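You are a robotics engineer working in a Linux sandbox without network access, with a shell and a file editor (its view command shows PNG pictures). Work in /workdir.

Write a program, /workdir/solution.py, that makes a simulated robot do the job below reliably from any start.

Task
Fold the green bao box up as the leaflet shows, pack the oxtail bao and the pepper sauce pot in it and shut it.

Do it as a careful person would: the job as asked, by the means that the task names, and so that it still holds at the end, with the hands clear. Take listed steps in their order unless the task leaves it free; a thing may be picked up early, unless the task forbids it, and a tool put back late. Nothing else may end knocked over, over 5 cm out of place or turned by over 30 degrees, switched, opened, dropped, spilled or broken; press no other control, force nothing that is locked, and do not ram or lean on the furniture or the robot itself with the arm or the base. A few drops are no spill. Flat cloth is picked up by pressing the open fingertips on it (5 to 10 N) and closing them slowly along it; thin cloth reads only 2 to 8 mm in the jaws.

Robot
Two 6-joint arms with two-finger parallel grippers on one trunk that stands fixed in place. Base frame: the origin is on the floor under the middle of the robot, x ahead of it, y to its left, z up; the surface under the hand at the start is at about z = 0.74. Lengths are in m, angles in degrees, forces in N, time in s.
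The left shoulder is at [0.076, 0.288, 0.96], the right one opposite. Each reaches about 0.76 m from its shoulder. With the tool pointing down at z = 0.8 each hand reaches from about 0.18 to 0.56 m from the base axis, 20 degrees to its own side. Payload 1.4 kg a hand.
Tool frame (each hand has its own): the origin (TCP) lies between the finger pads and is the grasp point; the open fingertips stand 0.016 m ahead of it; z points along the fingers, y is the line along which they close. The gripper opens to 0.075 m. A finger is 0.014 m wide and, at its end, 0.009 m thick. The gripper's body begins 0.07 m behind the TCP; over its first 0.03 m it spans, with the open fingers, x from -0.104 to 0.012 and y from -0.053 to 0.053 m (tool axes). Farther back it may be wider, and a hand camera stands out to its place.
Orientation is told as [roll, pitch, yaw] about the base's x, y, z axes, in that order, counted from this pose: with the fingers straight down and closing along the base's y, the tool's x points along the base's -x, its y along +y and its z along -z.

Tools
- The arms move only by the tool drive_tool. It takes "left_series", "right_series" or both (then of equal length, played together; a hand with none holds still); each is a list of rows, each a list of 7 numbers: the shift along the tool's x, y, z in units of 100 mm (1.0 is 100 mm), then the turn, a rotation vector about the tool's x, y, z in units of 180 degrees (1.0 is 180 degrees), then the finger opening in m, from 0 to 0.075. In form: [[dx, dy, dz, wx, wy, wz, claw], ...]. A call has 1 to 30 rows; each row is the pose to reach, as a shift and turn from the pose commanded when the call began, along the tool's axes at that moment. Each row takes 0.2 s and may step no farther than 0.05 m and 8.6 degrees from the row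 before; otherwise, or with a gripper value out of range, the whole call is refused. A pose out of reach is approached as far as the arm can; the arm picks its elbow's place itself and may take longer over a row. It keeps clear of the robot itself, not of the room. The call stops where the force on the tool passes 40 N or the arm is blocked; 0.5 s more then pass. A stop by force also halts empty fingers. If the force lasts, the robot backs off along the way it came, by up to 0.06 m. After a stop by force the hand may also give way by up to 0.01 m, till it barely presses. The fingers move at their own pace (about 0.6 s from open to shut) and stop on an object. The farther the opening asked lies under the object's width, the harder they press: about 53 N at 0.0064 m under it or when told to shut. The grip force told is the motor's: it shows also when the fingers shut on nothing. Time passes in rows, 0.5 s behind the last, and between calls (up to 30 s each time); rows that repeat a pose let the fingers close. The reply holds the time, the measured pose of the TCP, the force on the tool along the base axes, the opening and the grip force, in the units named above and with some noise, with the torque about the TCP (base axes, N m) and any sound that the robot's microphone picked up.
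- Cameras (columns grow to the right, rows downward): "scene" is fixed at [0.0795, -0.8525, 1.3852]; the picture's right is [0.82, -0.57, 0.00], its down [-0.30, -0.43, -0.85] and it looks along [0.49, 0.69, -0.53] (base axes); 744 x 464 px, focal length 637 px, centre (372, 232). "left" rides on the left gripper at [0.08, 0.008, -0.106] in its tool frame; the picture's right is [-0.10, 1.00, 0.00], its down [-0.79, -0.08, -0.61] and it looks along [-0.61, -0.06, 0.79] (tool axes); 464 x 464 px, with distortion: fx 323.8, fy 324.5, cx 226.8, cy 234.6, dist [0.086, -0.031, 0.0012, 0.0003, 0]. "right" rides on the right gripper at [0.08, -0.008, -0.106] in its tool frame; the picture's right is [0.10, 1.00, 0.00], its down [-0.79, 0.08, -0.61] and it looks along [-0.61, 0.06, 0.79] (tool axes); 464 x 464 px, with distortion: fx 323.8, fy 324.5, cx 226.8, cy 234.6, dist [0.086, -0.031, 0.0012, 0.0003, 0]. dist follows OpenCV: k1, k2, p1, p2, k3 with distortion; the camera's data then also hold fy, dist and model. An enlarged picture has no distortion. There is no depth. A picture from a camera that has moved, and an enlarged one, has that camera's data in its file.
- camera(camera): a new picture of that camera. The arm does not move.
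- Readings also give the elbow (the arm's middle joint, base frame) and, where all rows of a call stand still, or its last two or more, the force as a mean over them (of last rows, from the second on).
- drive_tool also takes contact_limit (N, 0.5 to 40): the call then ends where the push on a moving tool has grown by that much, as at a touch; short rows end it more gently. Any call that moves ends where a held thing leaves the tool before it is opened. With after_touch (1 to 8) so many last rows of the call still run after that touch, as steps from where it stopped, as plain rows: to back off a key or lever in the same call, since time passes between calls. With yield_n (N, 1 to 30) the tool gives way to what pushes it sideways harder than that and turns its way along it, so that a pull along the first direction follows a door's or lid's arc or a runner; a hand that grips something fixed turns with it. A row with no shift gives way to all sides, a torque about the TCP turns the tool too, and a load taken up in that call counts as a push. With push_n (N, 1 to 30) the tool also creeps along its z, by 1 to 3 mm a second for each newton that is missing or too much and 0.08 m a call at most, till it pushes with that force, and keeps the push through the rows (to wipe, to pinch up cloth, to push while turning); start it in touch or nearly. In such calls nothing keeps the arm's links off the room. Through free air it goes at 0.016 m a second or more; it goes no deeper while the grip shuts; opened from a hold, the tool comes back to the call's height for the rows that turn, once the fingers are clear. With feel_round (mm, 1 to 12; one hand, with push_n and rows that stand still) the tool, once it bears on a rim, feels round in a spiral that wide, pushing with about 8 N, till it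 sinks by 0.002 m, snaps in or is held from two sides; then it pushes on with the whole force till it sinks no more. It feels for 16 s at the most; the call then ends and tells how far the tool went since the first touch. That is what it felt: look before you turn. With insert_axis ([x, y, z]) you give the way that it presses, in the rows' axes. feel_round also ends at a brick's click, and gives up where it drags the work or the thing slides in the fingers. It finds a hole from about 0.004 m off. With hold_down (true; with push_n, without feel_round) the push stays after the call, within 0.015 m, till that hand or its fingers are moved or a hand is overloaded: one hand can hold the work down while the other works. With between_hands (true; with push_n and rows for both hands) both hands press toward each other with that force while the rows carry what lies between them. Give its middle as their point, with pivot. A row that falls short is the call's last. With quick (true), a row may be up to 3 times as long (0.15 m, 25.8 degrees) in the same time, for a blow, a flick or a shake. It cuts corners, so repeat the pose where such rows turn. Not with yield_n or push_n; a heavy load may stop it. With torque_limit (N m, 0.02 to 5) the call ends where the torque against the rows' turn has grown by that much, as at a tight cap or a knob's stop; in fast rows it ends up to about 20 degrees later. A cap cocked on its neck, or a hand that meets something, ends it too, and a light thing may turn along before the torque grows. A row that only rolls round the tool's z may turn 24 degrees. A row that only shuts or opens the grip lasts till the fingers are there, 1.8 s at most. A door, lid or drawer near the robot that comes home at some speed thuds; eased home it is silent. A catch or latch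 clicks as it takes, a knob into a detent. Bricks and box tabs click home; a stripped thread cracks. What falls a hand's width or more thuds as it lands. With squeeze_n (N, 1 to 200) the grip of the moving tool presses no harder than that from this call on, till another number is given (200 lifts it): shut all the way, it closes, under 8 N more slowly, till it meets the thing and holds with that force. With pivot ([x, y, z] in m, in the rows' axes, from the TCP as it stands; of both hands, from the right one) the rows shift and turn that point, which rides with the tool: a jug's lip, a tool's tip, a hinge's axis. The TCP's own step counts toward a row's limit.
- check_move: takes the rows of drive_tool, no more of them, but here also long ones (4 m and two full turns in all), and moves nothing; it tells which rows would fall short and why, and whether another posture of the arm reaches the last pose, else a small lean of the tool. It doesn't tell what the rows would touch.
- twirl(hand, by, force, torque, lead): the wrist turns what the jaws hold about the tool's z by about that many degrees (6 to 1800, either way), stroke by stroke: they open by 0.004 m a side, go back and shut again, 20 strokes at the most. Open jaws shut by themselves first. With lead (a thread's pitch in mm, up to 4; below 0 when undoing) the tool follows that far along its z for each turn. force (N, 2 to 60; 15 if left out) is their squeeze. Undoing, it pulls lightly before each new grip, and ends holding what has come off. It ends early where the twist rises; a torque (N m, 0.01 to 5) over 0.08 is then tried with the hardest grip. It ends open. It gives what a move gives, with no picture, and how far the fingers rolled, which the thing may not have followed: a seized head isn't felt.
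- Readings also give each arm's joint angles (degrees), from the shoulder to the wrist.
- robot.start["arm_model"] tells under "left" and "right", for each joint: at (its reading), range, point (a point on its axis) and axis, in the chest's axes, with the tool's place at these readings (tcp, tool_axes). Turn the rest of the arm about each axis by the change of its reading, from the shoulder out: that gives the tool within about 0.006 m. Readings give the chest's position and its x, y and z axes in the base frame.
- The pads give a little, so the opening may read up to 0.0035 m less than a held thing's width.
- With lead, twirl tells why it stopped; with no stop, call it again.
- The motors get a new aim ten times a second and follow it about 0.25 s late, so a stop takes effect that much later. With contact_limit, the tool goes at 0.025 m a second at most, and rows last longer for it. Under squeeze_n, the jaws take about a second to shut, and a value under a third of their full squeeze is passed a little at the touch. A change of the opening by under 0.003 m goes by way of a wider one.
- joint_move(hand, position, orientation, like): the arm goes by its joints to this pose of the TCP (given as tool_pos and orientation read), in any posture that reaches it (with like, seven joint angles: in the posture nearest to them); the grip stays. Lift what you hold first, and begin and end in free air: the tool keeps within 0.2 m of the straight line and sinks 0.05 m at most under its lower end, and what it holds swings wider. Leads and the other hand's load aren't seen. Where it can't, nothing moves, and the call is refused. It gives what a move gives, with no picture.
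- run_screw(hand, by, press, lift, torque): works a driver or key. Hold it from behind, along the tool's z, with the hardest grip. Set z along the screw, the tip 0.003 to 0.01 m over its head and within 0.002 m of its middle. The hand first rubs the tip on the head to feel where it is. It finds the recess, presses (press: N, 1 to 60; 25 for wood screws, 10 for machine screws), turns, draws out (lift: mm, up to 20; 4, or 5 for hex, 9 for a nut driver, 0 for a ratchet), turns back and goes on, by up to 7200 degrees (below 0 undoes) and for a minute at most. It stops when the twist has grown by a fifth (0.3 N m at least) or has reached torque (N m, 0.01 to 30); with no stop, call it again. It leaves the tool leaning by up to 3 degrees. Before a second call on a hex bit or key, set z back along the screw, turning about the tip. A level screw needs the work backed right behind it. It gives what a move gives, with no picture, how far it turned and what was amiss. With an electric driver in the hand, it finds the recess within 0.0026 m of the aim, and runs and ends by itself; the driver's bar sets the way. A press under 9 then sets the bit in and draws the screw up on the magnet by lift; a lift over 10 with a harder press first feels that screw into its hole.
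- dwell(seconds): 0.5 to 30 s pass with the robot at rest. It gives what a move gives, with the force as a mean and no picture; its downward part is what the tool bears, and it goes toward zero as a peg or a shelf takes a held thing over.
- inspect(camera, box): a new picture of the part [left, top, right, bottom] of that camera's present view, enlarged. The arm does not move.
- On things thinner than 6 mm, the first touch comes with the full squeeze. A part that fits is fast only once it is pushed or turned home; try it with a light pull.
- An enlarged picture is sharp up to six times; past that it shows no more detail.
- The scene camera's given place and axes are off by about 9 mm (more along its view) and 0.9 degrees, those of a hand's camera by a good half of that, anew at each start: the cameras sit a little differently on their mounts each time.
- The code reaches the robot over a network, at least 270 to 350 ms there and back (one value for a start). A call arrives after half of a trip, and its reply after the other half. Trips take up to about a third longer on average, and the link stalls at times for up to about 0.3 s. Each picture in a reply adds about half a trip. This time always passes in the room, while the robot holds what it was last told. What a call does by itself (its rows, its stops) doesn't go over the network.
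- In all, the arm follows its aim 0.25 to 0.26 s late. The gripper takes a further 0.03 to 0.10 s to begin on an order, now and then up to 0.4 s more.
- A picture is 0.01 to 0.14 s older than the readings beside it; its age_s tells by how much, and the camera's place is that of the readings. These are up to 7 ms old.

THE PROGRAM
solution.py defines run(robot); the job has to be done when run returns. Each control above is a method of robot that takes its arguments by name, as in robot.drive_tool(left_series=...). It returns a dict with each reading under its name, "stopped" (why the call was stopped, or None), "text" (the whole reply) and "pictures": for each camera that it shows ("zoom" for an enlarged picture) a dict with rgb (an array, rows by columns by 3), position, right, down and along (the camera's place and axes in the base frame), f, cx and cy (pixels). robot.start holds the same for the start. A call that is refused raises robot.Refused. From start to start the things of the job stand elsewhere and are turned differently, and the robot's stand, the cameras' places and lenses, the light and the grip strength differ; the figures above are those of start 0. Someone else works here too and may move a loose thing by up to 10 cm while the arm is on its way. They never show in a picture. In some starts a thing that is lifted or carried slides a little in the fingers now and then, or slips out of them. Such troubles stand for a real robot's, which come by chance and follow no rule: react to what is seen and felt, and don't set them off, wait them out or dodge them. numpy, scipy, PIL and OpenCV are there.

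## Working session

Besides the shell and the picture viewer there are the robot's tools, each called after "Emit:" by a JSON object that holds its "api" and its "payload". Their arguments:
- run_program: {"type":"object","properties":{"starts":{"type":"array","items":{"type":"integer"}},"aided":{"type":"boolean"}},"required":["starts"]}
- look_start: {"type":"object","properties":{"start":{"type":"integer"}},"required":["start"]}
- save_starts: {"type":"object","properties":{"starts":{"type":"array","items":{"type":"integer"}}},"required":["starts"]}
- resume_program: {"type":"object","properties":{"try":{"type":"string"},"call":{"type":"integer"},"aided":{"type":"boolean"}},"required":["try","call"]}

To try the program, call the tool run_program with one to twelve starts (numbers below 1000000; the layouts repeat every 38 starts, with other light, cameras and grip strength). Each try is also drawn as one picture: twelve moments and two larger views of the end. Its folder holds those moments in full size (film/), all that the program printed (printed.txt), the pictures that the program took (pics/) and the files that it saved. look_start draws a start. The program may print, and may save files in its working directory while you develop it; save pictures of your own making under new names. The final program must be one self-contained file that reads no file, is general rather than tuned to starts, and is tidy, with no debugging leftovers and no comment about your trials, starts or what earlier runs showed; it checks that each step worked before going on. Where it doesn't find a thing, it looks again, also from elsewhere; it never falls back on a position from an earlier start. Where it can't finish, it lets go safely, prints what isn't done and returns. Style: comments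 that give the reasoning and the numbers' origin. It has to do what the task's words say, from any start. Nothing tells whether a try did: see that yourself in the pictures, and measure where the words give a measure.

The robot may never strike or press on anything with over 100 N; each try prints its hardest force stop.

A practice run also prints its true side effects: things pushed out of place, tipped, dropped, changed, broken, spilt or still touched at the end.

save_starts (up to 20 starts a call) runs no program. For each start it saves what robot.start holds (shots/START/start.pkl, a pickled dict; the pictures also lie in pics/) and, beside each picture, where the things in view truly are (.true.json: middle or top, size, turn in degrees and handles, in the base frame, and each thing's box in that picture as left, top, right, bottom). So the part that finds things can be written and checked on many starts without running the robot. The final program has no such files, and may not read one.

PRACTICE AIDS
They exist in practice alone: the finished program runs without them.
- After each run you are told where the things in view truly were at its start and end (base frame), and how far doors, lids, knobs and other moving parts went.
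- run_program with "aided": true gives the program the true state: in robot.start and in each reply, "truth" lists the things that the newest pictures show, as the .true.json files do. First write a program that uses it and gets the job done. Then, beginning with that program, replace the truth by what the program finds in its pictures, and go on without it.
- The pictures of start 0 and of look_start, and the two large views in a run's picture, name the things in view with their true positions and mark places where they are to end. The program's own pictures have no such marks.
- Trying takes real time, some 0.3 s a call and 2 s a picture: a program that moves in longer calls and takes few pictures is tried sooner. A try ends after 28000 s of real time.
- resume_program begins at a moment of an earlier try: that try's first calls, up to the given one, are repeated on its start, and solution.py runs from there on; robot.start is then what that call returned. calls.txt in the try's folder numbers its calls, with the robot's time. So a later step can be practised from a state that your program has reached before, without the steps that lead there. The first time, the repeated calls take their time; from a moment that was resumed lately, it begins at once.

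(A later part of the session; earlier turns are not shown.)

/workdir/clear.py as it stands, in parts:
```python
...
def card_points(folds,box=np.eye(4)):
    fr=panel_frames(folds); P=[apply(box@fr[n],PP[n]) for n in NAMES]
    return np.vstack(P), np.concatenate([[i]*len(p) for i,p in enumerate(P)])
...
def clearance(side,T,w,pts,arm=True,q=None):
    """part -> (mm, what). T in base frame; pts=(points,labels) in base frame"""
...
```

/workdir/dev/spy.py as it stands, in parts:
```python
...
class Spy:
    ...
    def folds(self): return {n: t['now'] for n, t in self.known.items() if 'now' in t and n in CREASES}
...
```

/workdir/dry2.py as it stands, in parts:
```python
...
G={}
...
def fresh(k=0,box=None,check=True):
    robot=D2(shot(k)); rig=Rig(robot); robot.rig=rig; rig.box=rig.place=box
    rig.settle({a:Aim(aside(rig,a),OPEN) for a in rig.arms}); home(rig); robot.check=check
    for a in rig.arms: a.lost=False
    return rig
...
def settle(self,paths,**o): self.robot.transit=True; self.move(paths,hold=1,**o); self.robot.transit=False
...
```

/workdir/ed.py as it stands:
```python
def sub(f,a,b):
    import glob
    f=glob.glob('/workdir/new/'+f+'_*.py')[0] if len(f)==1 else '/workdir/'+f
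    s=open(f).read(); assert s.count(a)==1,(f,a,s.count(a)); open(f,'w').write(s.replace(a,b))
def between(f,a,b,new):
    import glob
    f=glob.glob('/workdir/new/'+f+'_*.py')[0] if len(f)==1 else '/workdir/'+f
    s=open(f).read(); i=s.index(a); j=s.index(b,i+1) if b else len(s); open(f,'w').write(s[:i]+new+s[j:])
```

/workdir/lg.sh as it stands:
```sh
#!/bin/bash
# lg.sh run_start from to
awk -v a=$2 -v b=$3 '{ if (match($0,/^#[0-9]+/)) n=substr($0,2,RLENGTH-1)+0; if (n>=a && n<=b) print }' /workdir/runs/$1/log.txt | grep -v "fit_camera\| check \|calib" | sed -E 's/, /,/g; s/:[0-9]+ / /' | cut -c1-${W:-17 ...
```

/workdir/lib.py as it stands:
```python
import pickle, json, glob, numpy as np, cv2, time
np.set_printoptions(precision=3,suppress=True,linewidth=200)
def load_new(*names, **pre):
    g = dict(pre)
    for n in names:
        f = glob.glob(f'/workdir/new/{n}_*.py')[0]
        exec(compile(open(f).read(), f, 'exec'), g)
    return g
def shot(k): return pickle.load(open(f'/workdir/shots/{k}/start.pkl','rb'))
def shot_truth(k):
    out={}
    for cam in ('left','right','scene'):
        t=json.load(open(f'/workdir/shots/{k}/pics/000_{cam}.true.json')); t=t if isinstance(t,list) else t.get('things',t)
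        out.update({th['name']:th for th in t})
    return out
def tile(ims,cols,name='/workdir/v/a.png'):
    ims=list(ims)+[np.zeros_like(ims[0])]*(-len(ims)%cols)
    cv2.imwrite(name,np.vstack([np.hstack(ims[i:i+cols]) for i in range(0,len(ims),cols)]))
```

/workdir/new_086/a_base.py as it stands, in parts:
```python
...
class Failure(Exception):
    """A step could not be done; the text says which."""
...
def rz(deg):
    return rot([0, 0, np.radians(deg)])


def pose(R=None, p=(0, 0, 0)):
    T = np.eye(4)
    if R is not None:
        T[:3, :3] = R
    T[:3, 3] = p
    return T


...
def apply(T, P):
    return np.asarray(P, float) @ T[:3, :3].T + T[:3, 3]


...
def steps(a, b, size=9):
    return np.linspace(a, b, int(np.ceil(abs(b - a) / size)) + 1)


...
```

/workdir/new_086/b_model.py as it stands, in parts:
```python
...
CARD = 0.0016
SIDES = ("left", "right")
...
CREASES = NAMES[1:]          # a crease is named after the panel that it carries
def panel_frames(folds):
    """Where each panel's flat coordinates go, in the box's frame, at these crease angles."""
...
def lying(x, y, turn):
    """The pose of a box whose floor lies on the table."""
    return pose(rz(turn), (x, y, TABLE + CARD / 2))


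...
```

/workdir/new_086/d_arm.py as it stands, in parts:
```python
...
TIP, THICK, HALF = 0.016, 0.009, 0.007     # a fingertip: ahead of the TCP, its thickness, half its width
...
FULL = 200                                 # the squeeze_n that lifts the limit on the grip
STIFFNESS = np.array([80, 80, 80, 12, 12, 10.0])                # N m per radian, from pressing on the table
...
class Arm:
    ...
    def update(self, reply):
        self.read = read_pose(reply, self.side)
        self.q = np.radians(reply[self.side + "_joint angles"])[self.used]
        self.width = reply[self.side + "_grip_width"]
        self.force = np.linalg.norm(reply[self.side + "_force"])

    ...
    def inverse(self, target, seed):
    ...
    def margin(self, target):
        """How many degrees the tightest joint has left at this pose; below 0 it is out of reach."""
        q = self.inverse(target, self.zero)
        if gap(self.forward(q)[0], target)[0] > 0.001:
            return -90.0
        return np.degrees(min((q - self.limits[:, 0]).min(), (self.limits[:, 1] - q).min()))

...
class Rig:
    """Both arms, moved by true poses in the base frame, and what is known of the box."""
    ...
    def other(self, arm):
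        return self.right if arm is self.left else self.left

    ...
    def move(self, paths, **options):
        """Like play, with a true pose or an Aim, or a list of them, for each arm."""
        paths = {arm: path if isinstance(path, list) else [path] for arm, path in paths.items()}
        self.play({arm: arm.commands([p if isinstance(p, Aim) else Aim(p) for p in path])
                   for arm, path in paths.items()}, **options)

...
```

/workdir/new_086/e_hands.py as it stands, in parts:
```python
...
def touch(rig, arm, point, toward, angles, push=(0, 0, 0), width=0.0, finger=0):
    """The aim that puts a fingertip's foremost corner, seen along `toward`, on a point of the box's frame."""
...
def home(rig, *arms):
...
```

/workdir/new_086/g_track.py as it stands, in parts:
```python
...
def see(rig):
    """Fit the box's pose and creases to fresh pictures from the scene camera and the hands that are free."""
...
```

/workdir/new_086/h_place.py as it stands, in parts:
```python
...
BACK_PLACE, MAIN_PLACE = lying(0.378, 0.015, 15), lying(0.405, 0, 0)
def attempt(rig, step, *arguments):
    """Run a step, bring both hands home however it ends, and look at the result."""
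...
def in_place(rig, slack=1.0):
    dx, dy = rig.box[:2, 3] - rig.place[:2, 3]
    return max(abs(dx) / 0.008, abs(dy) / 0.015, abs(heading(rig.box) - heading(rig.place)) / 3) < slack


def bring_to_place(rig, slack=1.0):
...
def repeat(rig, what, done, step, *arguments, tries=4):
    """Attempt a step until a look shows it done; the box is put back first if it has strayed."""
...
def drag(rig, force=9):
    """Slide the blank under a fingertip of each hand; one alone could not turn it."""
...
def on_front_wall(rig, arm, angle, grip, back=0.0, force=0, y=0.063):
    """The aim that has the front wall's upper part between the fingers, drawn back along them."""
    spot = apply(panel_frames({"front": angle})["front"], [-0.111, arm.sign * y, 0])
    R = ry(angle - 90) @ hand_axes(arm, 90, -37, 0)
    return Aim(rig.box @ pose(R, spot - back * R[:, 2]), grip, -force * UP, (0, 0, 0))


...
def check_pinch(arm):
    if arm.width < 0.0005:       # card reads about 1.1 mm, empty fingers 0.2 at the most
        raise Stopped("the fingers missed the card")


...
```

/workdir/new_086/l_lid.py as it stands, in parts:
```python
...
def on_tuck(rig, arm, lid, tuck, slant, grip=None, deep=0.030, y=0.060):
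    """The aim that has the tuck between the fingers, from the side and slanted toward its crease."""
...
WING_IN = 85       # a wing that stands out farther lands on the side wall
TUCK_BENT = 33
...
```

```bash
cd /workdir; for s in 42 79 80 81 82 83 86; do echo "## $s"; head -1 runs/086_start$s/sum.txt; awk '/STAGE fold the lid/{f=1} f' runs/086_start$s/sum.txt | cut -c1-150 | tail -14; done; cat dry2.py | head -70
```

```text
## 42
#0 FAULTS abort:fold_back_ear:2 abort:lock_side:4 outside
#564   see (416,-2,-2.5) rw=92 q77 | err 1.5 0.2
#569   see (417,-1,-2.6)  q79 | err 0.6 0.1
#569 STAGE shut the lid
#569 shut_lid  t=1336 real=2931
#569 FAULT outside
#587   see (424,-2,-2.5) back=91 lid=52 tuck=33 lw=92 q80 | err 0.9 0.3 10s
#587 shut_lid  t=1372 real=3031
#605   see (444,-4,-1.5) lid=54 q80 | err 1.1 0.4 TRUE lw:89
#605 shut_lid  t=1414 real=3130
#623   see (464,-3,-0.7) lw=97 rw=96 q77 | err 1.9 0.2 TRUE lw:89 rw:90 7s
#623 shut_lid  t=1450 real=3221
#641   see (487,-3,-0.3)  q81 | err 0.7 0.0 TRUE lw:89 rw:90
#641 FAILED Failure('the lid does not stay shut') t=1487 real=3310
#641   RETREAT Failure('the lid does not stay shut')
## 79
#0 FAULTS abort:overfold_front:2 drop:pot:95 abort:fold_lid_flaps:3
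#603   see (415,2,-0.4) back=92 lid=-4 tuck=50 lw=86 rw=-7 q80 | err 1.6 0.0 TRUE lid:-0 tuck:45
#608   see (415,-1,-0.3) lid=-2 tuck=46 rt=81 ri=91 q83 | err 1.2 0.0 TRUE tuck:43 rt:88
#608 fold_lid_flaps left t=1335 real=2849
#613   see (415,1,-0.1) rt=86 q84 | err 0.9 0.1 TRUE lid:2 tuck:42
#621   see (413,-0,0.1) lw=90 q82 | err 0.5 0.1 TRUE tuck:44
#626   see (413,-2,0.2) lid=-0 tuck=46 rt=82 q82 | err 0.8 0.1 TRUE tuck:43 rt:88
#626 fold_lid_flaps right t=1379 real=2966
#631   see (413,-3,0.1)  q82 | err 2.4 0.3 TRUE rt:88
#639   see (414,-1,0.2) back=92 lid=-3 lo=89 ro=86 rw=92 q72 | err 1.4 0.1 TRUE lid:1 tuck:44 ro:90 rt:88
#644   see (414,1,0.2) tuck=47 lo=91 ro=91 rt=86 ri=93 q80 | err 0.7 0.2 TRUE lid:1 tuck:43
#644 STAGE shut the lid
#644 shut_lid  t=1422 real=3088
#662   see (417,0,0.6) front=98 back=90 lid=91 tuck=87 lt=82 rw=96 q72 | err 0.2 0.0 TRUE front:90 lt:87 rw:89 6s
#662 DONE t=1459 real=3181 cpu=253
## 80
#0 FAULTS lean:left abort:shut_lid:8
#584   see (416,-1,-0.4) lid=-2 tuck=47 q82 | err 1.4 0.2 TRUE tuck:43
#584 STAGE shut the lid
#584 shut_lid  t=1282 real=2844
#584 FAULT abort:shut_lid:8
#593   RETREAT Stopped('provoked')
#601   see (415,-7,-4.5) lid=39 tuck=73 lw=93 rw=89 q81 | err 0.3 0.5 12s
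#601 shut_lid  t=1317 real=2931
#618   see (436,-8,-4.1) lid=55 tuck=23 rw=91 q83 | err 1.5 0.1 7s
#618 shut_lid  t=1358 real=3029
#636   see (450,-11,-5.5) lid=57 lw=98 q85 | err 1.8 0.3 TRUE lw:90
#636 shut_lid  t=1395 real=3120
#654   see (463,-13,-6.7)  q84 | err 2.2 0.1 TRUE lw:90 6s
#654 FAILED Failure('the lid does not stay shut') t=1428 real=3207
#654   RETREAT Failure('the lid does not stay shut')
## 81
#0 FAULTS abort:raise_back:2 abort:fold_front_ear:2 drop:pot:200
#609   see (407,2,1.1) lid=-1 lw=89 q85 | err 1.0 0.3 TRUE tuck:41
#614   see (407,3,1.1)  q83 | err 1.1 0.2 TRUE tuck:41
#614 fold_lid_flaps right t=1376 real=2916
#619   see (407,2,1.0)  q81 | err 1.3 0.4 TRUE tuck:43 rt:88
#627   see (406,3,1.1) back=92 lid=-5 tuck=50 rw=89 q82 | err 1.5 0.2 TRUE lid:1 tuck:44
#632   see (407,4,0.9) tuck=47 rw=83 q76 | err 0.6 0.5 TRUE lid:2 tuck:42 rt:88 rw:88
#632 fold_lid_flaps right t=1420 real=3039
#637   see (407,3,0.7) back=94 lid=-7 tuck=51 q78 | err 1.9 0.3 TRUE back:88 lid:2 tuck:44 rw:88
#645   see (403,4,0.5) rw=96 q84 | err 1.3 0.6 TRUE lid:0 tuck:46
#650   see (403,5,0.5) tuck=55 q84 | err 0.8 0.5 TRUE lid:0 tuck:42
#650 STAGE shut the lid
#650 shut_lid  t=1463 real=3159
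#667   see (405,5,0.4) front=93 lid=90 tuck=88 rw=90 q75 | err 0.7 0.4
#667 DONE t=1500 real=3252 cpu=261
## 82
#0 FAULTS crush:right abort:fold_wing:2
#522   RETREAT Stopped('provoked')
#530   see (411,-4,-0.3) lid=-2 lw=48 q81 | err 0.5 0.1 8s
#530 fold_lid_flaps left t=1202 real=2583
#535   see (410,-2,-0.3)  q76 | err 1.7 0.2 TRUE tuck:37
#543   see (412,-5,-0.2) back=89 lid=-4 lw=87 q79 | err 1.1 0.1 TRUE lid:1 tuck:37
#548   see (412,-6,-0.1) back=86 lid=0 q81 | err 1.2 0.0
#548 fold_lid_flaps right t=1248 real=2696
#553   see (412,-6,-0.2)  q84 | err 2.0 0.1
#561   see (411,-5,-0.1) back=89 lid=-4 tuck=44 rw=90 q78 | err 1.4 0.1 TRUE lid:1 tuck:40
#566   see (411,-3,-0.1)  q79 | err 0.9 0.0
#566 STAGE shut the lid
#566 shut_lid  t=1289 real=2807
#584   see (414,-3,-1.7) front=92 lid=93 tuck=84 q77 | err 0.9 0.1 TRUE rt:88
#584 DONE t=1325 real=2891 cpu=228
## 83
#0 FAULTS crush:left abort:shut_lid:6
#491   see (416,-4,-0.2) back=90 lid=-2 tuck=49 lw=88 q87 | err 1.6 0.1 TRUE tuck:44
#496   see (416,-3,-0.1) lid=0 q85 | err 1.1 0.3
#496 fold_lid_flaps right t=1155 real=2510
#501   see (416,-4,-0.0) tuck=50 q86 | err 1.2 0.3 TRUE tuck:46
#509   see (416,-2,-0.1) back=91 lid=-4 tuck=51 rw=92 q85 | err 1.3 0.3 TRUE lid:1 tuck:46
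#514   see (416,-2,-0.1) tuck=49 q82 | err 1.0 0.3
#514 STAGE shut the lid
#514 shut_lid  t=1200 real=2629
#514 FAULT abort:shut_lid:6
#521   RETREAT Stopped('provoked')
#529   see (410,-9,-2.1) lid=19 tuck=71 rw=89 q84 | err 1.1 0.5 11s
#529 shut_lid  t=1234 real=2712
#546   see (414,-10,-3.6) front=100 lid=93 tuck=85 rw=95 q78 | err 0.8 0.4 TRUE rw:89
#546 DONE t=1276 real=2805 cpu=205
## 86
#0 FAULTS abort:raise_side:2 drop:bao:31 drop:pot:46
#489 STAGE fold the lid's wings and tuck
#492   see (403,-4,-0.0)  q83 | err 0.6 0.0
#492 fold_lid_flaps left t=1076 real=2273
#498   see (411,-2,0.8) lid=5 tuck=44 rw=0 q85 | err 1.5 0.1 TRUE tuck:40
#506   see (405,-4,0.9) back=91 lid=-2 tuck=48 lw=89 rt=83 rw=-2 q84 | err 1.8 0.1 TRUE lid:2 tuck:43 rt:88
#511   see (406,-4,0.8) tuck=46 q85 | err 1.3 0.2 TRUE tuck:42 rt:88
#511 fold_lid_flaps right t=1126 real=2400
#516   see (406,-4,0.8) lid=2 q87 | err 1.1 0.1 TRUE tuck:42 rt:88
#524   see (405,-3,0.6) back=92 lid=-3 rw=92 q84 | err 0.9 0.1 TRUE lid:2 tuck:43 rt:88
#529   see (405,-2,0.6) tuck=46 q83 | err 1.2 0.0 TRUE tuck:42 rt:88
#529 STAGE shut the lid
#529 shut_lid  t=1171 real=2526
#547   see (403,-4,1.5) front=102 lid=92 tuck=86 q80 | err 0.9 0.0 TRUE front:90 rt:88 rw:90 7s
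#547 DONE t=1208 real=2611 cpu=194
"""Dry run of the whole chain in new/: joint margins, trunk, card (transit rows), items, arm against arm."""
import sys, glob, numpy as np
import clear as C
from dry import Dry
from lib import shot, shot_truth
G={}
for f in sorted(glob.glob('/workdir/new/?_*.py')): exec(compile(open(f).read().replace('length) < 0.014','length) < 9'),f,'exec'),G)
globals().update({k:v for k,v in G.items() if not k.startswith('__')})
class D2(Dry):
    def __init__(s,start,warn=3): Dry.__init__(s,dict(G,Arm=C.Arm),start,warn); s.rig=None; s.items=[]; s.check=False; s.hook=D2.row; s.worst={}
    def where(s):
        f=sys._getframe(); out=[]
        while f:
            if '/new/' in f.f_code.co_filename and f.f_code.co_name not in ('play','move','attempt','repeat','<lambda>'): out.append('%s:%d'%(f.f_code.co_name,f.f_lineno))
            f=f.f_back
        return ' < '.join(out[:3])
    def note(s,kind,mm,what,lim):
        if mm<lim and mm<s.worst.get(kind,(999,))[0]: s.worst[kind]=(mm,what)
    def row(s):
        for side in s.moving:
            T,w,q=s.T[side],s.w[side],s.q[side]
            P=C.all_parts(side,T,w,q); N=[n for n,v in P.items() if n not in('upper','elbow','fore') for _ in v]; V=np.vstack([v for n,v in P.items() if n not in('upper','elbow','fore')])
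            d=V[:,0]-np.interp(np.abs(V[:,1]),(0.17,0.3),(0.175,0.05)); s.note(side+' trunk',d.min()*1000,N[d.argmin()]+str(np.round(V[d.argmin()],2)),0)
            if not s.check: continue
            w_=s.where()
            if s.transit and "drag" not in w_:
                c=C.clearance(side,T,w,C.card_points(s.rig.folds,s.rig.box),True,q); n=min(c,key=lambda k:c[k][0]+(99 if c[k][1]=='table' else 0)); s.note(side+' card',c[n][0],n+'-'+c[n][1],6)
            for it in s.items:
                if it.place is not None and it.arm.side==side and not any(k in w_ for k in ('pick_up','put_down','park','pack')):
                    t=np.linspace(0,6.28,16); Q=np.array([it.place[:3,3]+[r*np.cos(a),r*np.sin(a),z] for a in t for r,z in ((it.half_axes[0]+.006,.03),(.02,.042))])
                    c=C.clearance(side,T,w,(Q,np.zeros(len(Q),int)),True,q); n=min(c,key=lambda k:c[k][0]+(999 if c[k][1]=='table' else 0))
                    if c[n][1]!='table': s.note(side+' item',c[n][0],n,20)
        if s.check and np.linalg.norm(s.T['left'][:3,3]-s.T['right'][:3,3])<0.33:
            b=C.between(s.T['left'],s.w['left'],s.T['right'],s.w['right']).split(); s.note('arms',float(b[1]),b[0],15)
    def drive_tool(s,**kw):
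        s.moving=[k for k in s.arms if k+'_series' in kw]; s.worst={}
        r=Dry.drive_tool(s,**kw)
        if s.worst: print('#%d'%s.n,{k:'%.0f %s'%v for k,v in s.worst.items()},s.where())
        for k in s.arms: r[k+'_grip_width']=max(s.w[k],s.held.get(k,0.0011))
        if 'lock_side' in s.where():
            for k in s.moving: r[k+'_grip_width']=max(s.w[k],0.0063)
            if kw.get('squeeze_n')==6 and len(kw[s.moving[0]+'_series'])<10: r['heard']='click'
        return r
    def check_move(s,**k): return {'text':''}
    held={}; transit=False
def fresh(k=0,box=None,check=True):
    robot=D2(shot(k)); rig=Rig(robot); robot.rig=rig; rig.box=rig.place=box
    rig.settle({a:Aim(aside(rig,a),OPEN) for a in rig.arms}); home(rig); robot.check=check
    for a in rig.arms: a.lost=False
    return rig
def nosee(rig): rig.seen=dict(rig.folds)
G['see']=nosee
_settle=Rig.settle
def settle(self,paths,**o): self.robot.transit=True; self.move(paths,hold=1,**o); self.robot.transit=False
Rig.settle=settle
def sight(view,item,middle,reach,doubt=0):
    if item.place is None or reach==0.06 or reach==0.13: item.place=pose(rz(-60),np.r_[middle[:2],TABLE])
    D2.held={item.arm.side:item.width}; return True
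G['sight']=sight; Rig.look=lambda *a,**k:None; Rig.look_down=lambda *a,**k:None
def chain(rig,stages,dx=0,dy=0,dh=0):
    items=things_to_pack(rig); rig.robot.items=items
    for it in items: it.place=pose(rz(40),it.parking)
    G['bring_to_place']=lambda rig,slack=1: setattr(rig,'box',lying(rig.place[0,3]+dx,rig.place[1,3]+dy,heading(rig.place)+dh))
    rig.place=BACK_PLACE
    for name,stage in STAGES[1:]:
        G['bring_to_place'](rig); rig.robot.check=name[:9] in stages or any(s in name for s in stages); t=rig.robot.time
        print('==',name); stage(rig,items); rig.robot.held={}; print('   %.0f s'%(rig.robot.time-t))
        if 'pack' in name: rig.robot.items=[]
if __name__=='__main__':
    if sys.argv[4:]: G['STIFFNESS']=STIFFNESS*1e3
```

```bash
cd /workdir; cat > e1.py <<'EOF'
from ed import sub, between
sub('h', '''    for _ in range(8):
        if in_place(rig, slack) or''', '''    for force in (9, 9, 9, 9, 12, 12, 15, 15):       # a fingertip that presses too lightly slips on the card
        if in_place(rig, slack) or''')
sub('h', '''        flaps_flat = max(rig.folds[side + " outer"] + rig.folds[side + " inner"] for side in SIDES) < 25
        attempt(rig, drag if flaps_flat else slide)
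''', '''        if all(rig.folds[side + " outer"] + rig.folds[side + " inner"] < 25 for side in SIDES):
            attempt(rig, drag, force)
        else:
            attempt(rig, slide)
''')
sub('h', 'def drag(rig, force=9):', 'def drag(rig, force):')
sub('h', '''        return {arm: np.r_[apply(arm.pose, [0, 0, TIP])[:2], rig.box[2, 3]] for arm in spots}
''', '''        return {arm: apply(arm.pose, [0, 0, TIP]) for arm in spots}
''')
sub('l', '''TUCK_BENT = 33


def fold_lid_flaps(rig, arm):
    """The other hand pinches the tuck and bends it, and so holds the lid while this one folds its wing."""
    holder, lid, tuck = rig.other(arm), rig.folds["lid"], rig.folds["tuck"]
    slant = 3 if tuck < TUCK_BENT else 15
''', '''LID_UP = 30        # from farther down, squeezing the roof lowers the lid instead of bending the tuck


def tuck_is_bent(rig):
    """Bent, it rests at 44 degrees. One that came down outside the front wall is pressed flatter there."""
    return rig.folds["tuck"] >= (33 if rig.folds["lid"] < LID_UP else 60)


def fold_lid_flaps(rig, arm):
    """The other hand pinches the tuck and bends it, and so holds the lid while this one folds its wing."""
    holder, lid, tuck, bent = rig.other(arm), rig.folds["lid"], rig.folds["tuck"], tuck_is_bent(rig)
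    slant = 15 if bent else 3
''')
sub('l', '''    if tuck < TUCK_BENT:       # to about half of the right angle; shutting the lid does the rest
''', '''    if lid >= LID_UP:          # it would not shut from here, so it is pulled back up
        rig.move({holder: [on_tuck(rig, holder, angle, tuck, slant) for angle in (*steps(lid, -25), -10, 10)]},
                 step=0.012, hold=1)
        lid = rig.folds["lid"] = 10
    if not bent:               # to about half of the right angle; shutting the lid does the rest
''')
between('m', 'def fold_wings(rig, items):', 'STAGES = [', '''def ready_lid(rig):
    for arm in rig.arms:
        repeat(rig, f"the lid's tuck and {arm.side} wing are not in",
               lambda: rig.folds[arm.side + " wing"] >= WING_IN and tuck_is_bent(rig), fold_lid_flaps, arm, tries=3)


def fold_wings(rig, items):
    rig.folds.update(lid=0, tuck=0)       # no step has bent them yet, and the looks so far hardly showed them
    see(rig)
    ready_lid(rig)


def close_box(rig, items):
    for _ in range(5):
        if rig.folds["lid"] < 64:         # farther down, tuck and wings are inside the box
            ready_lid(rig)
        bring_to_place(rig, 2)
        attempt(rig, shut_lid)
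        if rig.folds["back"] + rig.folds["lid"] > 172:
            return
    raise Failure("the lid does not stay shut")


''')
EOF
python3 e1.py; sed -n 70,90p dry2.py; cat t_lid.py
```

```text
    if sys.argv[4:]: G['STIFFNESS']=STIFFNESS*1e3
    a=[float(v) for v in sys.argv[1:4]]
    chain(fresh(0,BACK_PLACE),sys.argv[4:],*a)
from dry2 import *
import dry2
G['STIFFNESS']=STIFFNESS*1e3
for dx,dy,dh,back,lid,tuck in ((0,0,0,88,0,44),(0.016,0.02,5,84,-4,38),(-0.012,-0.02,-5,90,4,48),(0.016,0,0,88,35,62),(0,0,0,88,52,72)):
    print('---',dx,dy,dh,back,lid,tuck)
    rig=fresh(0,lying(0.405+dx,dy,dh))
    rig.folds.update({n:90 for n in CREASES}); rig.folds.update(back=back,lid=lid,tuck=tuck,front=85)
    rig.robot.warn=6
    row0=D2.row; mins=[999]
    def row(s):
        row0(s)
        if np.linalg.norm(s.T['left'][:3,3]-s.T['right'][:3,3])<0.33: mins[0]=min(mins[0],float(C.between(s.T['left'],s.w['left'],s.T['right'],s.w['right']).split()[1]))
    rig.robot.hook=row
    shut_lid(rig); print('home'); home(rig); print('min gap',mins)
```

```bash
cd /workdir; cat > e1.py <<'EOF'
from ed import sub, between
sub('l', '''    return rig.folds["tuck"] >= (33 if rig.folds["lid"] < LID_UP else 60)
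''', '''    return rig.folds["tuck"] >= (33 if rig.folds["lid"] < LID_UP else 60)


def tuck_is_inside(rig):
    """Its edge passes the top of the front wall when the lid is at about 62 degrees."""
    return rig.folds["lid"] > 64 and tuck_is_bent(rig)
''')
sub('l', '''    if first_lid > 64 and first_tuck > 88:       # the tuck is inside the front wall already
''', '''    if tuck_is_inside(rig):
''')
sub('m', '''        if rig.folds["lid"] < 64:         # farther down, tuck and wings are inside the box
''', '''        if not tuck_is_inside(rig):
''')
EOF
python3 e1.py; cat > t_reopen.py <<'EOF'
from dry2 import *
import dry2
G['STIFFNESS']=STIFFNESS*1e3
for dx,dy,dh,back,lid,tuck in ((0.02,0,0,89,52,33),(0.035,-0.01,-5,89,56,22),(-0.01,0.01,4,89,56,22),(0.01,0,0,88,40,58)):
  for side in (0,1):
    print('---',dx,dy,dh,back,lid,tuck,side)
    rig=fresh(0,lying(0.405+dx,dy,dh))
    rig.folds.update({n:90 for n in CREASES}); rig.folds.update(back=back,lid=lid,tuck=tuck,front=89)
    rig.robot.warn=6
    fold_lid_flaps(rig,rig.arms[side]); print('home'); home(rig)
EOF
python3 t_reopen.py 2>&1 | cut -c1-200
```

```text
--- 0.02 0 0 89 52 33 0
#1 {'right trunk': '-112 body[-0.06 -0.54  1.  ]'} 
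#2 {'right trunk': '-98 camera[-0.05 -0.45  1.07]'} swing:228 < home:48
#3 right margin -15 joint 4 row 14/17  fold_lid_flaps:49
#4 right margin 1 joint 4 row 2/5  fold_lid_flaps:51
#5 right margin 2 joint 4 row 1/6  fold_lid_flaps:52
#6 right margin 2 joint 4 row 1/28  fold_lid_flaps:55
#7 right margin 2 joint 4 row 9/19  fold_lid_flaps:60
home
--- 0.02 0 0 89 52 33 1
#1 {'right trunk': '-112 body[-0.06 -0.54  1.  ]'} 
#2 {'right trunk': '-98 camera[-0.05 -0.45  1.07]'} swing:228 < home:48
#3 left margin -15 joint 4 row 14/17  fold_lid_flaps:49
#4 left margin 1 joint 4 row 2/5  fold_lid_flaps:51
#5 left margin 2 joint 4 row 1/6  fold_lid_flaps:52
#6 left margin 2 joint 4 row 1/28  fold_lid_flaps:55
#7 left margin 2 joint 4 row 9/19  fold_lid_flaps:60
home
--- 0.035 -0.01 -5 89 56 22 0
#1 {'right trunk': '-112 body[-0.06 -0.54  1.  ]'} 
#2 {'right trunk': '-98 camera[-0.05 -0.45  1.07]'} swing:228 < home:48
#3 right margin -19 joint 4 row 13/17  fold_lid_flaps:49
#4 right margin 1 joint 4 row 2/5  fold_lid_flaps:51
#5 right margin 2 joint 4 row 1/6  fold_lid_flaps:52
#6 right margin 2 joint 4 row 1/29  fold_lid_flaps:55
#7 right margin 2 joint 4 row 11/21  fold_lid_flaps:60
home
--- 0.035 -0.01 -5 89 56 22 1
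#1 {'right trunk': '-112 body[-0.06 -0.54  1.  ]'} 
#2 {'right trunk': '-98 camera[-0.05 -0.45  1.07]'} swing:228 < home:48
#3 left margin 2 joint 4 row 10/13  fold_lid_flaps:49
#4 left margin 2 joint 4 row 4/5  fold_lid_flaps:51
#5 left margin 2 joint 4 row 1/6  fold_lid_flaps:52
#6 left margin 2 joint 4 row 1/30  fold_lid_flaps:55
#7 left margin 2 joint 4 row 13/21  fold_lid_flaps:60
home
--- -0.01 0.01 4 89 56 22 0
#1 {'right trunk': '-112 body[-0.06 -0.54  1.  ]'} 
#2 {'right trunk': '-98 camera[-0.05 -0.45  1.07]'} swing:228 < home:48
#3 right margin -11 joint 4 row 14/17  fold_lid_flaps:49
#4 right margin 2 joint 4 row 4/5  fold_lid_flaps:51
#5 right margin 2 joint 4 row 1/6  fold_lid_flaps:52
#6 right margin 2 joint 4 row 1/29  fold_lid_flaps:55
#7 right margin 2 joint 4 row 11/21  fold_lid_flaps:60
home
--- -0.01 0.01 4 89 56 22 1
#1 {'right trunk': '-112 body[-0.06 -0.54  1.  ]'} 
#2 {'right trunk': '-98 camera[-0.05 -0.45  1.07]'} swing:228 < home:48
#3 left margin -109 joint 5 row 30/30  fold_lid_flaps:49
#3 {'left trunk': '-134 j6[0.   0.21 0.8 ]', 'left card': '-98 camera-table'} fold_lid_flaps:49
#4 left margin -178 joint 5 row 9/10  fold_lid_flaps:49
#4 {'left trunk': '-30 body[0.11 0.21 0.81]', 'left card': '-88 fore-table'} fold_lid_flaps:49
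#5 left margin -174 joint 5 row 1/7  fold_lid_flaps:51
#6 left margin -158 joint 5 row 1/6  fold_lid_flaps:52
#7 left margin -170 joint 5 row 19/28  fold_lid_flaps:55
#8 left margin -259 joint 4 row 14/23  fold_lid_flaps:60
#9 left margin -172 joint 4 row 7/7  fold_lid_flaps:71
home
#10 left margin -229 joint 4 row 8/11  home:50
--- 0.01 0 0 88 40 58 0
#1 {'right trunk': '-112 body[-0.06 -0.54  1.  ]'} 
#2 {'right trunk': '-98 camera[-0.05 -0.45  1.07]'} swing:228 < home:48
#3 right margin 0 joint 4 row 13/15  fold_lid_flaps:49
#4 right margin -126 joint 6 row 7/8  fold_lid_flaps:51
#5 right margin -126 joint 6 row 1/6  fold_lid_flaps:52
#6 right margin -126 joint 6 row 1/26  fold_lid_flaps:55
#7 right margin 2 joint 4 row 5/12  fold_lid_flaps:60
home
--- 0.01 0 0 88 40 58 1
#1 {'right trunk': '-112 body[-0.06 -0.54  1.  ]'} 
#2 {'right trunk': '-98 camera[-0.05 -0.45  1.07]'} swing:228 < home:48
#3 left margin 0 joint 4 row 13/15  fold_lid_flaps:49
#4 left margin -126 joint 6 row 7/8  fold_lid_flaps:51
#5 left margin -126 joint 6 row 1/6  fold_lid_flaps:52
#6 left margin -126 joint 6 row 1/26  fold_lid_flaps:55
#7 left margin 2 joint 4 row 5/12  fold_lid_flaps:60
home
```

```bash
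cd /workdir; cat > t_reopen2.py <<'EOF'
from dry2 import *
rig=fresh(0,lying(0.42,0,0)); rig.folds.update(back=89)
arm=rig.right
for flip in (0,1):
  print('flip',flip)
  for lid,tuck in ((56,22),(52,33),(40,58),(40,73),(30,25),(10,25),(-25,25),(-25,60),(0,0),(0,44),(0,98)):
    out=[]
    for slant in (-30,-15,0,15,30,45,60,75,90):
        T=on_tuck(rig,arm,lid,tuck,slant).target@pose(rz(180*flip))
        q=arm.inverse(T,arm.zero); m=np.degrees(np.minimum(q-arm.limits[:,0],arm.limits[:,1]-q))
        out.append('%4.0f(%d)'%(arm.margin(T),m.argmin()))
    print(lid,tuck,' '.join(out))
print(np.degrees(arm.limits).round())
EOF
python3 t_reopen2.py 2>&1 | cut -c1-200
```

```text
#1 {'right trunk': '-112 body[-0.06 -0.54  1.  ]'} 
#2 {'right trunk': '-98 camera[-0.05 -0.45  1.07]'} swing:228 < home:48
flip 0
56 22  -45(3)  -67(3)  -21(3)  -20(3)  -20(3)  -14(3)   -2(3)   13(3)   27(4)
52 33  -38(3)  -48(3)  -21(3)  -25(3)  -29(3)  -26(3)  -18(3)   -5(3)   10(3)
40 58  -25(3)    1(4)  -17(4)  -31(3)  -39(3)  -41(3)  -38(3)  -32(3)  -28(3)
40 73   -4(3)  -21(5)  -17(4)  -37(4)  -52(3)  -56(3)  -56(3)  -55(3)  -55(3)
30 25 -106(3)  -89(3)    3(3)   26(2)   24(2)   26(2)   32(2)   41(2)   47(4)
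10 25  -83(3)  -68(3)   10(4)   25(4)   42(4)   53(2)   56(5)   60(5)   50(3)
-25 25  -47(3)  -35(3)    7(4)   16(4)   31(4)   23(3)  -90(3)  -90(3)  -90(3)
-25 60  -64(3)  -60(3)    8(4)   22(4)   40(4)   50(5)   52(5)   56(5)   49(3)
0 0  -56(3)  -41(3)    8(4)   17(4)   31(4)   32(3)   17(3)   -2(3)  -90(3)
0 44  -84(3)  -73(3)    9(4)   25(4)   44(4)   48(2)   52(5)   57(5)   59(4)
0 98  -82(3)  -87(3)  -33(3)  -10(3)  -17(3)  -21(3)  -20(3)  -17(3)  -13(3)
flip 1
56 22  -73(3)   -6(4)   -6(3)   -5(3)   -9(3)  -13(3)  -14(3)   -6(3)   10(5)
52 33  -65(3)   -4(4)   -4(3)   -8(3)  -16(3)  -23(3)  -26(3)  -23(3)  -11(3)
40 58  -50(3)   -8(3)    2(3)  -12(3)  -24(3)  -34(3)  -41(3)  -44(3)  -43(3)
40 73  -19(3)    4(4)    3(3)  -23(3)  -38(3)  -50(3)  -59(3)  -63(3)  -67(3)
30 25 -104(3)  -11(4)   -8(5)   12(5)   16(5)   16(5)   13(5)    8(5)   -1(5)
10 25 -155(3)  -15(4)  -28(5)    5(5)   12(5)   13(5)   10(5)    6(5)   -1(5)
-25 25 -189(3) -150(3)  -63(5)   -2(5)   10(5)   13(5)   12(5)    3(3)  -90(3)
-25 60  -90(3) -144(3)  -28(5)    8(5)   14(5)   15(5)   13(5)    9(5)    3(5)
0 0 -132(3)  -21(4)  -63(5)   -4(5)    9(5)   11(5)   10(5)    7(5)   -2(3)
0 44  -90(3)  -13(4)  -19(5)    9(5)   15(5)   15(5)   13(5)    8(5)    1(5)
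0 98  -90(3)  -90(3)    8(4)    5(3)   -5(3)  -13(3)  -20(3)  -23(3)  -24(3)
[[-148.  173.]
 [ -88.  118.]
 [   2.  175.]
 [ -88.   88.]
 [   2.  178.]
 [-118.  118.]]
```

```bash
cd /workdir; cat > e1.py <<'EOF'
from ed import sub, between
sub('l', '''def fold_wing(rig, arm):''', '''def grip_tuck(rig, arm, lid, tuck, slant):
    rig.settle({arm: [on_tuck(rig, arm, lid, tuck, slant + 30, 0.04, 0.06, 0.15),
                      on_tuck(rig, arm, lid, tuck, slant + 20, 0.04, 0.05, 0.105)]}, squeeze_n=FULL)
    rig.move({arm: on_tuck(rig, arm, lid, tuck, slant)}, step=0.015, hold=1)
    rig.move({arm: on_tuck(rig, arm, lid, tuck, slant, 0.0)}, hold=5, squeeze_n=35)
    check_pinch(arm)


def off_tuck(rig, arm, lid, tuck, slant):
    """The way that lets go of the tuck and leaves it."""
    return [on_tuck(rig, arm, lid, tuck, slant + more, 0.045, *spot) for more, *spot in (
        [0], [0], [0], [15, 0.045, 0.105], [25, 0.05, 0.15])]


def fold_wing(rig, arm):''')
between('l', 'def fold_lid_flaps(rig, arm):', '''    see(rig)
    for _ in range(2):''', '''def reopen_lid(rig, arm):
    """Pull a half-shut lid back up. The wrist can't lie along its tuck, so the pinch straightens that."""
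    lid = rig.folds["lid"] + rig.folds["tuck"] / 5       # the straight tuck passes through the same point
    grip_tuck(rig, arm, lid, 0, 20)
    rig.move({arm: [on_tuck(rig, arm, angle, 0, 20) for angle in (*steps(lid, -35), -10, 8)]}, step=0.012, hold=1)
    rig.move({arm: off_tuck(rig, arm, 10, 5, 20)}, squeeze_n=FULL)
    rig.folds.update(lid=12, tuck=12)


def fold_lid_flaps(rig, arm):
    """The other hand pinches the tuck and bends it, and so holds the lid while this one folds its wing."""
    holder, lid, tuck, bent = rig.other(arm), rig.folds["lid"], rig.folds["tuck"], tuck_is_bent(rig)
    if lid >= LID_UP and not bent:
        return reopen_lid(rig, holder)
    slant = 15 if bent else 3
    grip_tuck(rig, holder, lid, tuck, slant)
    if not bent:       # to about half of the right angle; shutting the lid does the rest
        keys = [(0, 25), (0, 50), (-1, 70), (-2, 85), (-3, 98), (-3, 98), (-1, 70), (0, 46)]
        rig.move({holder: [on_tuck(rig, holder, lid + more, angle, slant) for more, angle in keys if angle > tuck]},
                 step=0.012, hold=1)
        tuck = rig.folds["tuck"] = 44
    leave = off_tuck(rig, holder, lid, tuck, slant)
''')
sub('l','else 60)','else 45)')
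sub('m','fold_lid_flaps, arm, tries=3)','fold_lid_flaps, arm)')
EOF
python3 e1.py; cat > t_reopen.py <<'EOF'
from dry2 import *
import dry2
G['STIFFNESS']=STIFFNESS*1e3
for dx,dy,dh,back,lid,tuck in ((0.02,0,0,89,52,33),(0.035,-0.01,-5,89,56,22),(-0.01,0.01,4,89,59,22),(0.01,0,0,88,40,44),(0.01,0,0,88,15,12),(0.0,0,0,88,0,0)):
  for side in (0,1):
    print('---',dx,dy,dh,back,lid,tuck,side)
    rig=fresh(0,lying(0.405+dx,dy,dh))
    rig.folds.update({n:90 for n in CREASES}); rig.folds.update(back=back,lid=lid,tuck=tuck,front=89)
    rig.robot.warn=6
    fold_lid_flaps(rig,rig.arms[side]); home(rig)
EOF
python3 t_reopen.py 2>&1 | grep -v "^#[12] " | cut -c1-200
```

```text
--- 0.02 0 0 89 52 33 0
#3 right margin 2 joint 3 row 8/11  grip_tuck:13 < reopen_lid:62 < fold_lid_flaps:72
#3 {'right trunk': '-10 j5[ 0.1  -0.24  1.01]'} grip_tuck:13 < reopen_lid:62 < fold_lid_flaps:72
#6 right margin 5 joint 4 row 25/30  reopen_lid:63 < fold_lid_flaps:72
--- 0.02 0 0 89 52 33 1
#3 left margin 2 joint 3 row 8/11  grip_tuck:13 < reopen_lid:62 < fold_lid_flaps:72
#3 {'left trunk': '-10 j5[0.1  0.24 1.01]'} grip_tuck:13 < reopen_lid:62 < fold_lid_flaps:72
#6 left margin 2 joint 4 row 28/30  reopen_lid:63 < fold_lid_flaps:72
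--- 0.035 -0.01 -5 89 56 22 0
#3 right margin 2 joint 3 row 8/11  grip_tuck:13 < reopen_lid:62 < fold_lid_flaps:72
#3 {'right trunk': '-18 j5[ 0.1  -0.23  1.01]'} grip_tuck:13 < reopen_lid:62 < fold_lid_flaps:72
#4 right margin 4 joint 4 row 4/5  grip_tuck:15 < reopen_lid:62 < fold_lid_flaps:72
#4 {'right trunk': '-2 j5[ 0.13 -0.22  0.97]'} grip_tuck:15 < reopen_lid:62 < fold_lid_flaps:72
#5 right margin 4 joint 4 row 1/6  grip_tuck:16 < reopen_lid:62 < fold_lid_flaps:72
#6 right margin 3 joint 4 row 25/30  reopen_lid:63 < fold_lid_flaps:72
--- 0.035 -0.01 -5 89 56 22 1
#6 left margin -99 joint 4 row 24/30  reopen_lid:63 < fold_lid_flaps:72
#7 left margin 6 joint 4 row 1/11  reopen_lid:63 < fold_lid_flaps:72
--- -0.01 0.01 4 89 59 22 0
#3 right margin 2 joint 3 row 8/10  grip_tuck:13 < reopen_lid:62 < fold_lid_flaps:72
#3 {'right trunk': '-17 j5[ 0.09 -0.24  1.02]'} grip_tuck:13 < reopen_lid:62 < fold_lid_flaps:72
#4 right margin 2 joint 4 row 4/5  grip_tuck:15 < reopen_lid:62 < fold_lid_flaps:72
#4 {'right trunk': '-7 j5[ 0.12 -0.22  0.98]'} grip_tuck:15 < reopen_lid:62 < fold_lid_flaps:72
#5 right margin 2 joint 4 row 1/6  grip_tuck:16 < reopen_lid:62 < fold_lid_flaps:72
#6 right margin 2 joint 4 row 1/30  reopen_lid:63 < fold_lid_flaps:72
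--- -0.01 0.01 4 89 59 22 1
#3 left margin 2 joint 3 row 8/10  grip_tuck:13 < reopen_lid:62 < fold_lid_flaps:72
#3 {'left trunk': '-39 j5[0.07 0.24 1.03]'} grip_tuck:13 < reopen_lid:62 < fold_lid_flaps:72
#4 left margin 2 joint 3 row 1/5  grip_tuck:15 < reopen_lid:62 < fold_lid_flaps:72
#4 {'left trunk': '-28 j5[0.09 0.23 0.99]'} grip_tuck:15 < reopen_lid:62 < fold_lid_flaps:72
#5 left margin 2 joint 4 row 1/6  grip_tuck:16 < reopen_lid:62 < fold_lid_flaps:72
#5 {'left trunk': '-4 j5[0.12 0.22 0.95]'} grip_tuck:16 < reopen_lid:62 < fold_lid_flaps:72
#6 left margin 2 joint 4 row 1/30  reopen_lid:63 < fold_lid_flaps:72
#6 {'left trunk': '-4 j5[0.12 0.22 0.95]'} reopen_lid:63 < fold_lid_flaps:72
--- 0.01 0 0 88 40 44 0
#6 right margin 4 joint 4 row 22/30  reopen_lid:63 < fold_lid_flaps:72
--- 0.01 0 0 88 40 44 1
#6 left margin 2 joint 5 row 24/30  reopen_lid:63 < fold_lid_flaps:72
--- 0.01 0 0 88 15 12 0
#6 right margin 2 joint 4 row 16/22  fold_lid_flaps:77
--- 0.01 0 0 88 15 12 1
#6 left margin 2 joint 4 row 16/22  fold_lid_flaps:77
--- 0.0 0 0 88 0 0 0
#6 right margin 2 joint 4 row 16/24  fold_lid_flaps:77
--- 0.0 0 0 88 0 0 1
#6 left margin 2 joint 4 row 16/24  fold_lid_flaps:77
```

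```bash
cd /workdir; cp new_086/l_lid.py new/l_lid.py; cat > e1.py <<'EOF'
from ed import sub, between
sub('l', '''TUCK_BENT = 33


def fold_lid_flaps(rig, arm):
    """The other hand pinches the tuck and bends it, and so holds the lid while this one folds its wing."""
    holder, lid, tuck = rig.other(arm), rig.folds["lid"], rig.folds["tuck"]
    slant = 3 if tuck < TUCK_BENT else 15
''', '''TUCK_BENT = 33     # once bent, it rests at about 44 degrees


def fold_lid_flaps(rig, arm):
    """The other hand pinches the tuck and bends it, and so holds the lid while this one folds its wing."""
    holder, lid, tuck = rig.other(arm), rig.folds["lid"], rig.folds["tuck"]
    slant = 3 if tuck < TUCK_BENT else 15
''')
sub('l', '''# Lid, tuck, and the front finger's distance''', '''def tuck_is_inside(rig):
    """Its edge passes the top of the front wall when the lid is at about 62 degrees."""
    return rig.folds["lid"] > 64 and rig.folds["tuck"] > 60


def came_down_outside(rig):
    """A tuck that misses the box is pressed flat on the front wall, and leaves the lid half open."""
    return rig.folds["lid"] > 27 and rig.folds["tuck"] < 50


def reopen_lid(rig):
    """Reach under the tuck from the side, and push the lid back so far that it stays nearly upright."""
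    arm = rig.right

    def aim(lid, y=0.06, below=0.0):
        frame = panel_frames({**rig.folds, "lid": lid})["tuck"]
        point = apply(frame, [0.2324 + 0.034, arm.sign * y, CARD / 2 + below])
        return touch(rig, arm, point, -frame[:3, 2], (90, -72, 0))

    first = rig.folds["lid"]
    rig.settle({arm: [aim(first, 0.16, 0.02), aim(first, 0.11, 0.02)]}, squeeze_n=FULL)
    rig.move({arm: [aim(first, 0.06, 0.02)] + [aim(lid) for lid in steps(first, -40)]}, step=0.012, hold=5)
    rig.move({arm: [aim(lid) for lid in steps(-40, 25, 15)] + [aim(25, 0.16)]})
    rig.folds["lid"] = 12


# Lid, tuck, and the front finger's distance''')
sub('l', '''    if first_lid > 64 and first_tuck > 88:       # the tuck is inside the front wall already
''', '''    if tuck_is_inside(rig):
''')
between('m', 'def ready_lid(rig):', 'STAGES = [', '''def ready_lid(rig):
    for arm in rig.arms:
        repeat(rig, f"the lid's {arm.side} wing is not in",
               lambda: rig.folds[arm.side + " wing"] >= WING_IN and rig.folds["tuck"] >= TUCK_BENT,
               fold_lid_flaps, arm, tries=3)


def fold_wings(rig, items):
    rig.folds.update(lid=0, tuck=0)       # no step has bent them yet, and the looks so far hardly showed them
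    see(rig)
    ready_lid(rig)


def close_box(rig, items):
    for _ in range(5):
        repeat(rig, "the lid could not be opened again", lambda: not came_down_outside(rig), reopen_lid, tries=2)
        if rig.folds["lid"] < 27:
            ready_lid(rig)
        bring_to_place(rig, 2)
        attempt(rig, shut_lid)
        if rig.folds["back"] + rig.folds["lid"] > 172:
            return
    raise Failure("the lid does not stay shut")


''')
EOF
python3 e1.py; cat > t_reopen.py <<'EOF'
from dry2 import *
import dry2
G['STIFFNESS']=STIFFNESS*1e3
for dx,dy,dh,back,lid,tuck in ((0.02,0,0,89,52,33),(0.035,-0.01,-5,89,56,22),(-0.01,0.01,4,89,59,22),(0.01,0,0,88,40,48),(0.05,0,0,88,30,25)):
    print('---',dx,dy,dh,back,lid,tuck)
    rig=fresh(0,lying(0.405+dx,dy,dh))
    rig.folds.update({n:90 for n in CREASES}); rig.folds.update(back=back,lid=lid,tuck=tuck,front=89)
    rig.robot.warn=8
    reopen_lid(rig); home(rig)
for lid,tuck in ((15,25),(15,44),(0,44)):
  for dy in (0,0.04):
    print('--- slide',lid,tuck)
    rig=fresh(0,lying(0.44,dy,0)); rig.place=MAIN_PLACE
    rig.folds.update({n:90 for n in CREASES}); rig.folds.update(back=89,lid=lid,tuck=tuck,front=89)
    old=Rig.move
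    def mv(self,p,**o): self.robot.transit=True; old(self,p,**o); self.robot.transit=False
    arm=rig.right if dy==0 else rig.left
    T=on_front_wall(rig,arm,89,0.035,y=0.045).target
    q=arm.inverse(T,arm.zero)
    c=C.clearance(arm.side,T,0.035,C.card_points(rig.folds,rig.box),True,q); print({k:(round(v[0]),v[1]) for k,v in c.items() if v[0]<25})
EOF
python3 t_reopen.py 2>&1 | grep -v "^#[12] " | cut -c1-200
```

```text
--- 0.02 0 0 89 52 33
--- 0.035 -0.01 -5 89 56 22
--- -0.01 0.01 4 89 59 22
#3 right margin 5 joint 6 row 6/9  reopen_lid:80
--- 0.01 0 0 88 40 48
--- 0.05 0 0 88 30 25
--- slide 15 25
{'finger+1': (17, 'front'), 'finger-1': (4, 'right wing'), 'body': (-4, 'right wing'), 'motor': (17, 'right wing'), 'tip+1': (17, 'front'), 'tip-1': (17, 'front'), 'j6': (-8, 'tuck')}
--- slide 15 25
{'finger+1': (4, 'left wing'), 'finger-1': (17, 'front'), 'body': (-4, 'left wing'), 'motor': (17, 'left wing'), 'tip+1': (17, 'front'), 'tip-1': (17, 'front'), 'j6': (-8, 'tuck')}
--- slide 15 44
{'finger+1': (17, 'front'), 'finger-1': (4, 'right wing'), 'body': (-4, 'right wing'), 'motor': (17, 'right wing'), 'tip+1': (17, 'front'), 'tip-1': (17, 'front'), 'j6': (3, 'tuck')}
--- slide 15 44
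{'finger+1': (4, 'left wing'), 'finger-1': (17, 'front'), 'body': (-4, 'left wing'), 'motor': (17, 'left wing'), 'tip+1': (17, 'front'), 'tip-1': (17, 'front'), 'j6': (2, 'tuck')}
--- slide 0 44
{'finger+1': (17, 'front'), 'finger-1': (15, 'right wing'), 'body': (15, 'right wing'), 'tip+1': (17, 'front'), 'tip-1': (17, 'front'), 'j6': (-3, 'tuck')}
--- slide 0 44
{'finger+1': (15, 'left wing'), 'finger-1': (17, 'front'), 'body': (15, 'left wing'), 'tip+1': (17, 'front'), 'tip-1': (17, 'front'), 'j6': (-3, 'tuck')}
```

```bash
cd /workdir; awk -F'[# ]' '$2>=135 && $2<=250' runs/086_start81/sum.txt | cut -c1-150; W=190 ./lg.sh 086_start81 160 200
```

```text
#160    calib med 1.042 over 6: 1 max 8.698 prior 2.102
#160 survey 17 (373,26,15.8) true (374,27,16.0) scene fix [0.013, 0.845]
#161 STAGE fold the back wall up
#164   see (372,26,15.8) lbe=1 lw=0 q94 | err 0.4 0.3
#164 raise_back  t=300 real=434
#164 FAULT abort:raise_back:2
#167   RETREAT Stopped('provoked')
#175   see (362,4,14.8) li=4 ri=3 q93 | err 0.6 0.4
#175 raise_back  t=332 real=485
#189   see (363,3,14.8) lo=-0 li=1 lw=24 ri=1 q92 | err 0.3 0.4
#189 raise_back  t=368 real=538
#194   RETREAT Stopped('the fingers missed the card')
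#200   see (368,2,10.5) lfe=-1 lo=-2 li=3 lw=19 q93 | err 0.2 0.4
#200 raise_back  t=401 real=587
#205   RETREAT Stopped('the fingers missed the card')
#211   see (372,1,6.6) li=1 ri=3 q92 | err 0.5 0.5
#211 drag  t=434 real=638
#220   see (380,12,13.1) li=4 ri=0 q93 | err 0.1 0.4 TRUE li:0 7s
#220 raise_back  t=458 real=689
#225   RETREAT Stopped('the fingers missed the card')
#231   see (385,11,9.0) li=1 q94 | err 0.6 0.5
#231 raise_back  t=494 real=753
#161 _m L [70,183,169] F [-2,0,0] w74.9 R [-51,-241,169] F [-1,0,0] w74.4 
== STAGE fold the back wall up
==   see (372,26,15.8) lbe=1 lw=0 q94 | err 0.4 0.3
== raise_back  t=300 real=434
== FAULT abort:raise_back:2
#165 _m R [107,-11,16] F [6,1,0] w0.2 
#166 _m R [103,-15,-1] F [3,1,18] w0.2 
#167 _m L [186,152,92] F [-5,3,0] w0.0 
==   RETREAT Stopped('provoked')
#168 _m L [181,148,170] F [-2,2,-2] w15.1 
#169 _m R [86,-45,48] F [0,0,0] w15.0  box(364,5,15.4)
#170 _m L [81,202,169] F [0,0,0] w74.7 R [-54,-225,153] F [0,0,0] w74.7 
#171 _m L [83,203,170] F [0,0,1] w74.7 
#172 _m R [-32,-224,169] F [1,0,1] w74.7 
==   see (362,4,14.8) li=4 ri=3 q93 | err 0.6 0.4
== raise_back  t=332 real=485
#176 _m R [106,-14,16] F [1,1,0] w0.1 
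#177 _m R [102,-17,0] F [1,0,19] w0.1 
#178 _m L [187,151,92] F [-1,1,0] w0.2 
#179 _m L [186,150,9] F [0,0,0] w0.2 
#180 _m L [184,153,-3] F [-1,0,2] w0.2 
#181 _m L [182,145,-2] F [1,5,2] w0.2 
#182 _m L [183,144,11] F [1,4,0] w0.2 lw=13
#183 _m L [182,122,46] F [-2,3,1] w0.2 lw=55
#184 _m L [189,164,43] F [1,-1,0] w0.2 lw=24
#185 _m L [154,180,99] F [1,-1,1] w0.2 R [109,-18,102] F [-4,-1,-2] w0.1 
#186 _m L [82,202,169] F [0,0,-1] w74.7 R [-32,-224,169] F [-1,0,0] w75.0 
==   see (363,3,14.8) lo=-0 li=1 lw=24 ri=1 q92 | err 0.3 0.4
== raise_back  t=368 real=538
#190 _m R [-34,-57,20] F [0,0,0] w0.0 
#191 _m R [-39,-57,5] F [0,1,15] w0.0 
#192 _m L [186,144,36] F [0,0,2] w19.9 
#193 _m L [187,130,19] F [1,5,3] w20.0 lw=11 box(370,3,12.1)
#194 _m L [186,133,19] F [1,3,1] w0.0 lw=18
==   RETREAT Stopped('the fingers missed the card')
#195 _m L [182,184,131] F [0,-1,0] w15.1 
#196 _m R [-51,-94,129] F [0,1,-1] w14.9  box(369,3,11.0)
#197 _m L [65,211,169] F [0,0,0] w75.0 R [-18,-223,170] F [-1,0,-1] w74.9 
==   see (368,2,10.5) lfe=-1 lo=-2 li=3 lw=19 q93 | err 0.2 0.4
== raise_back  t=401 real=587
```

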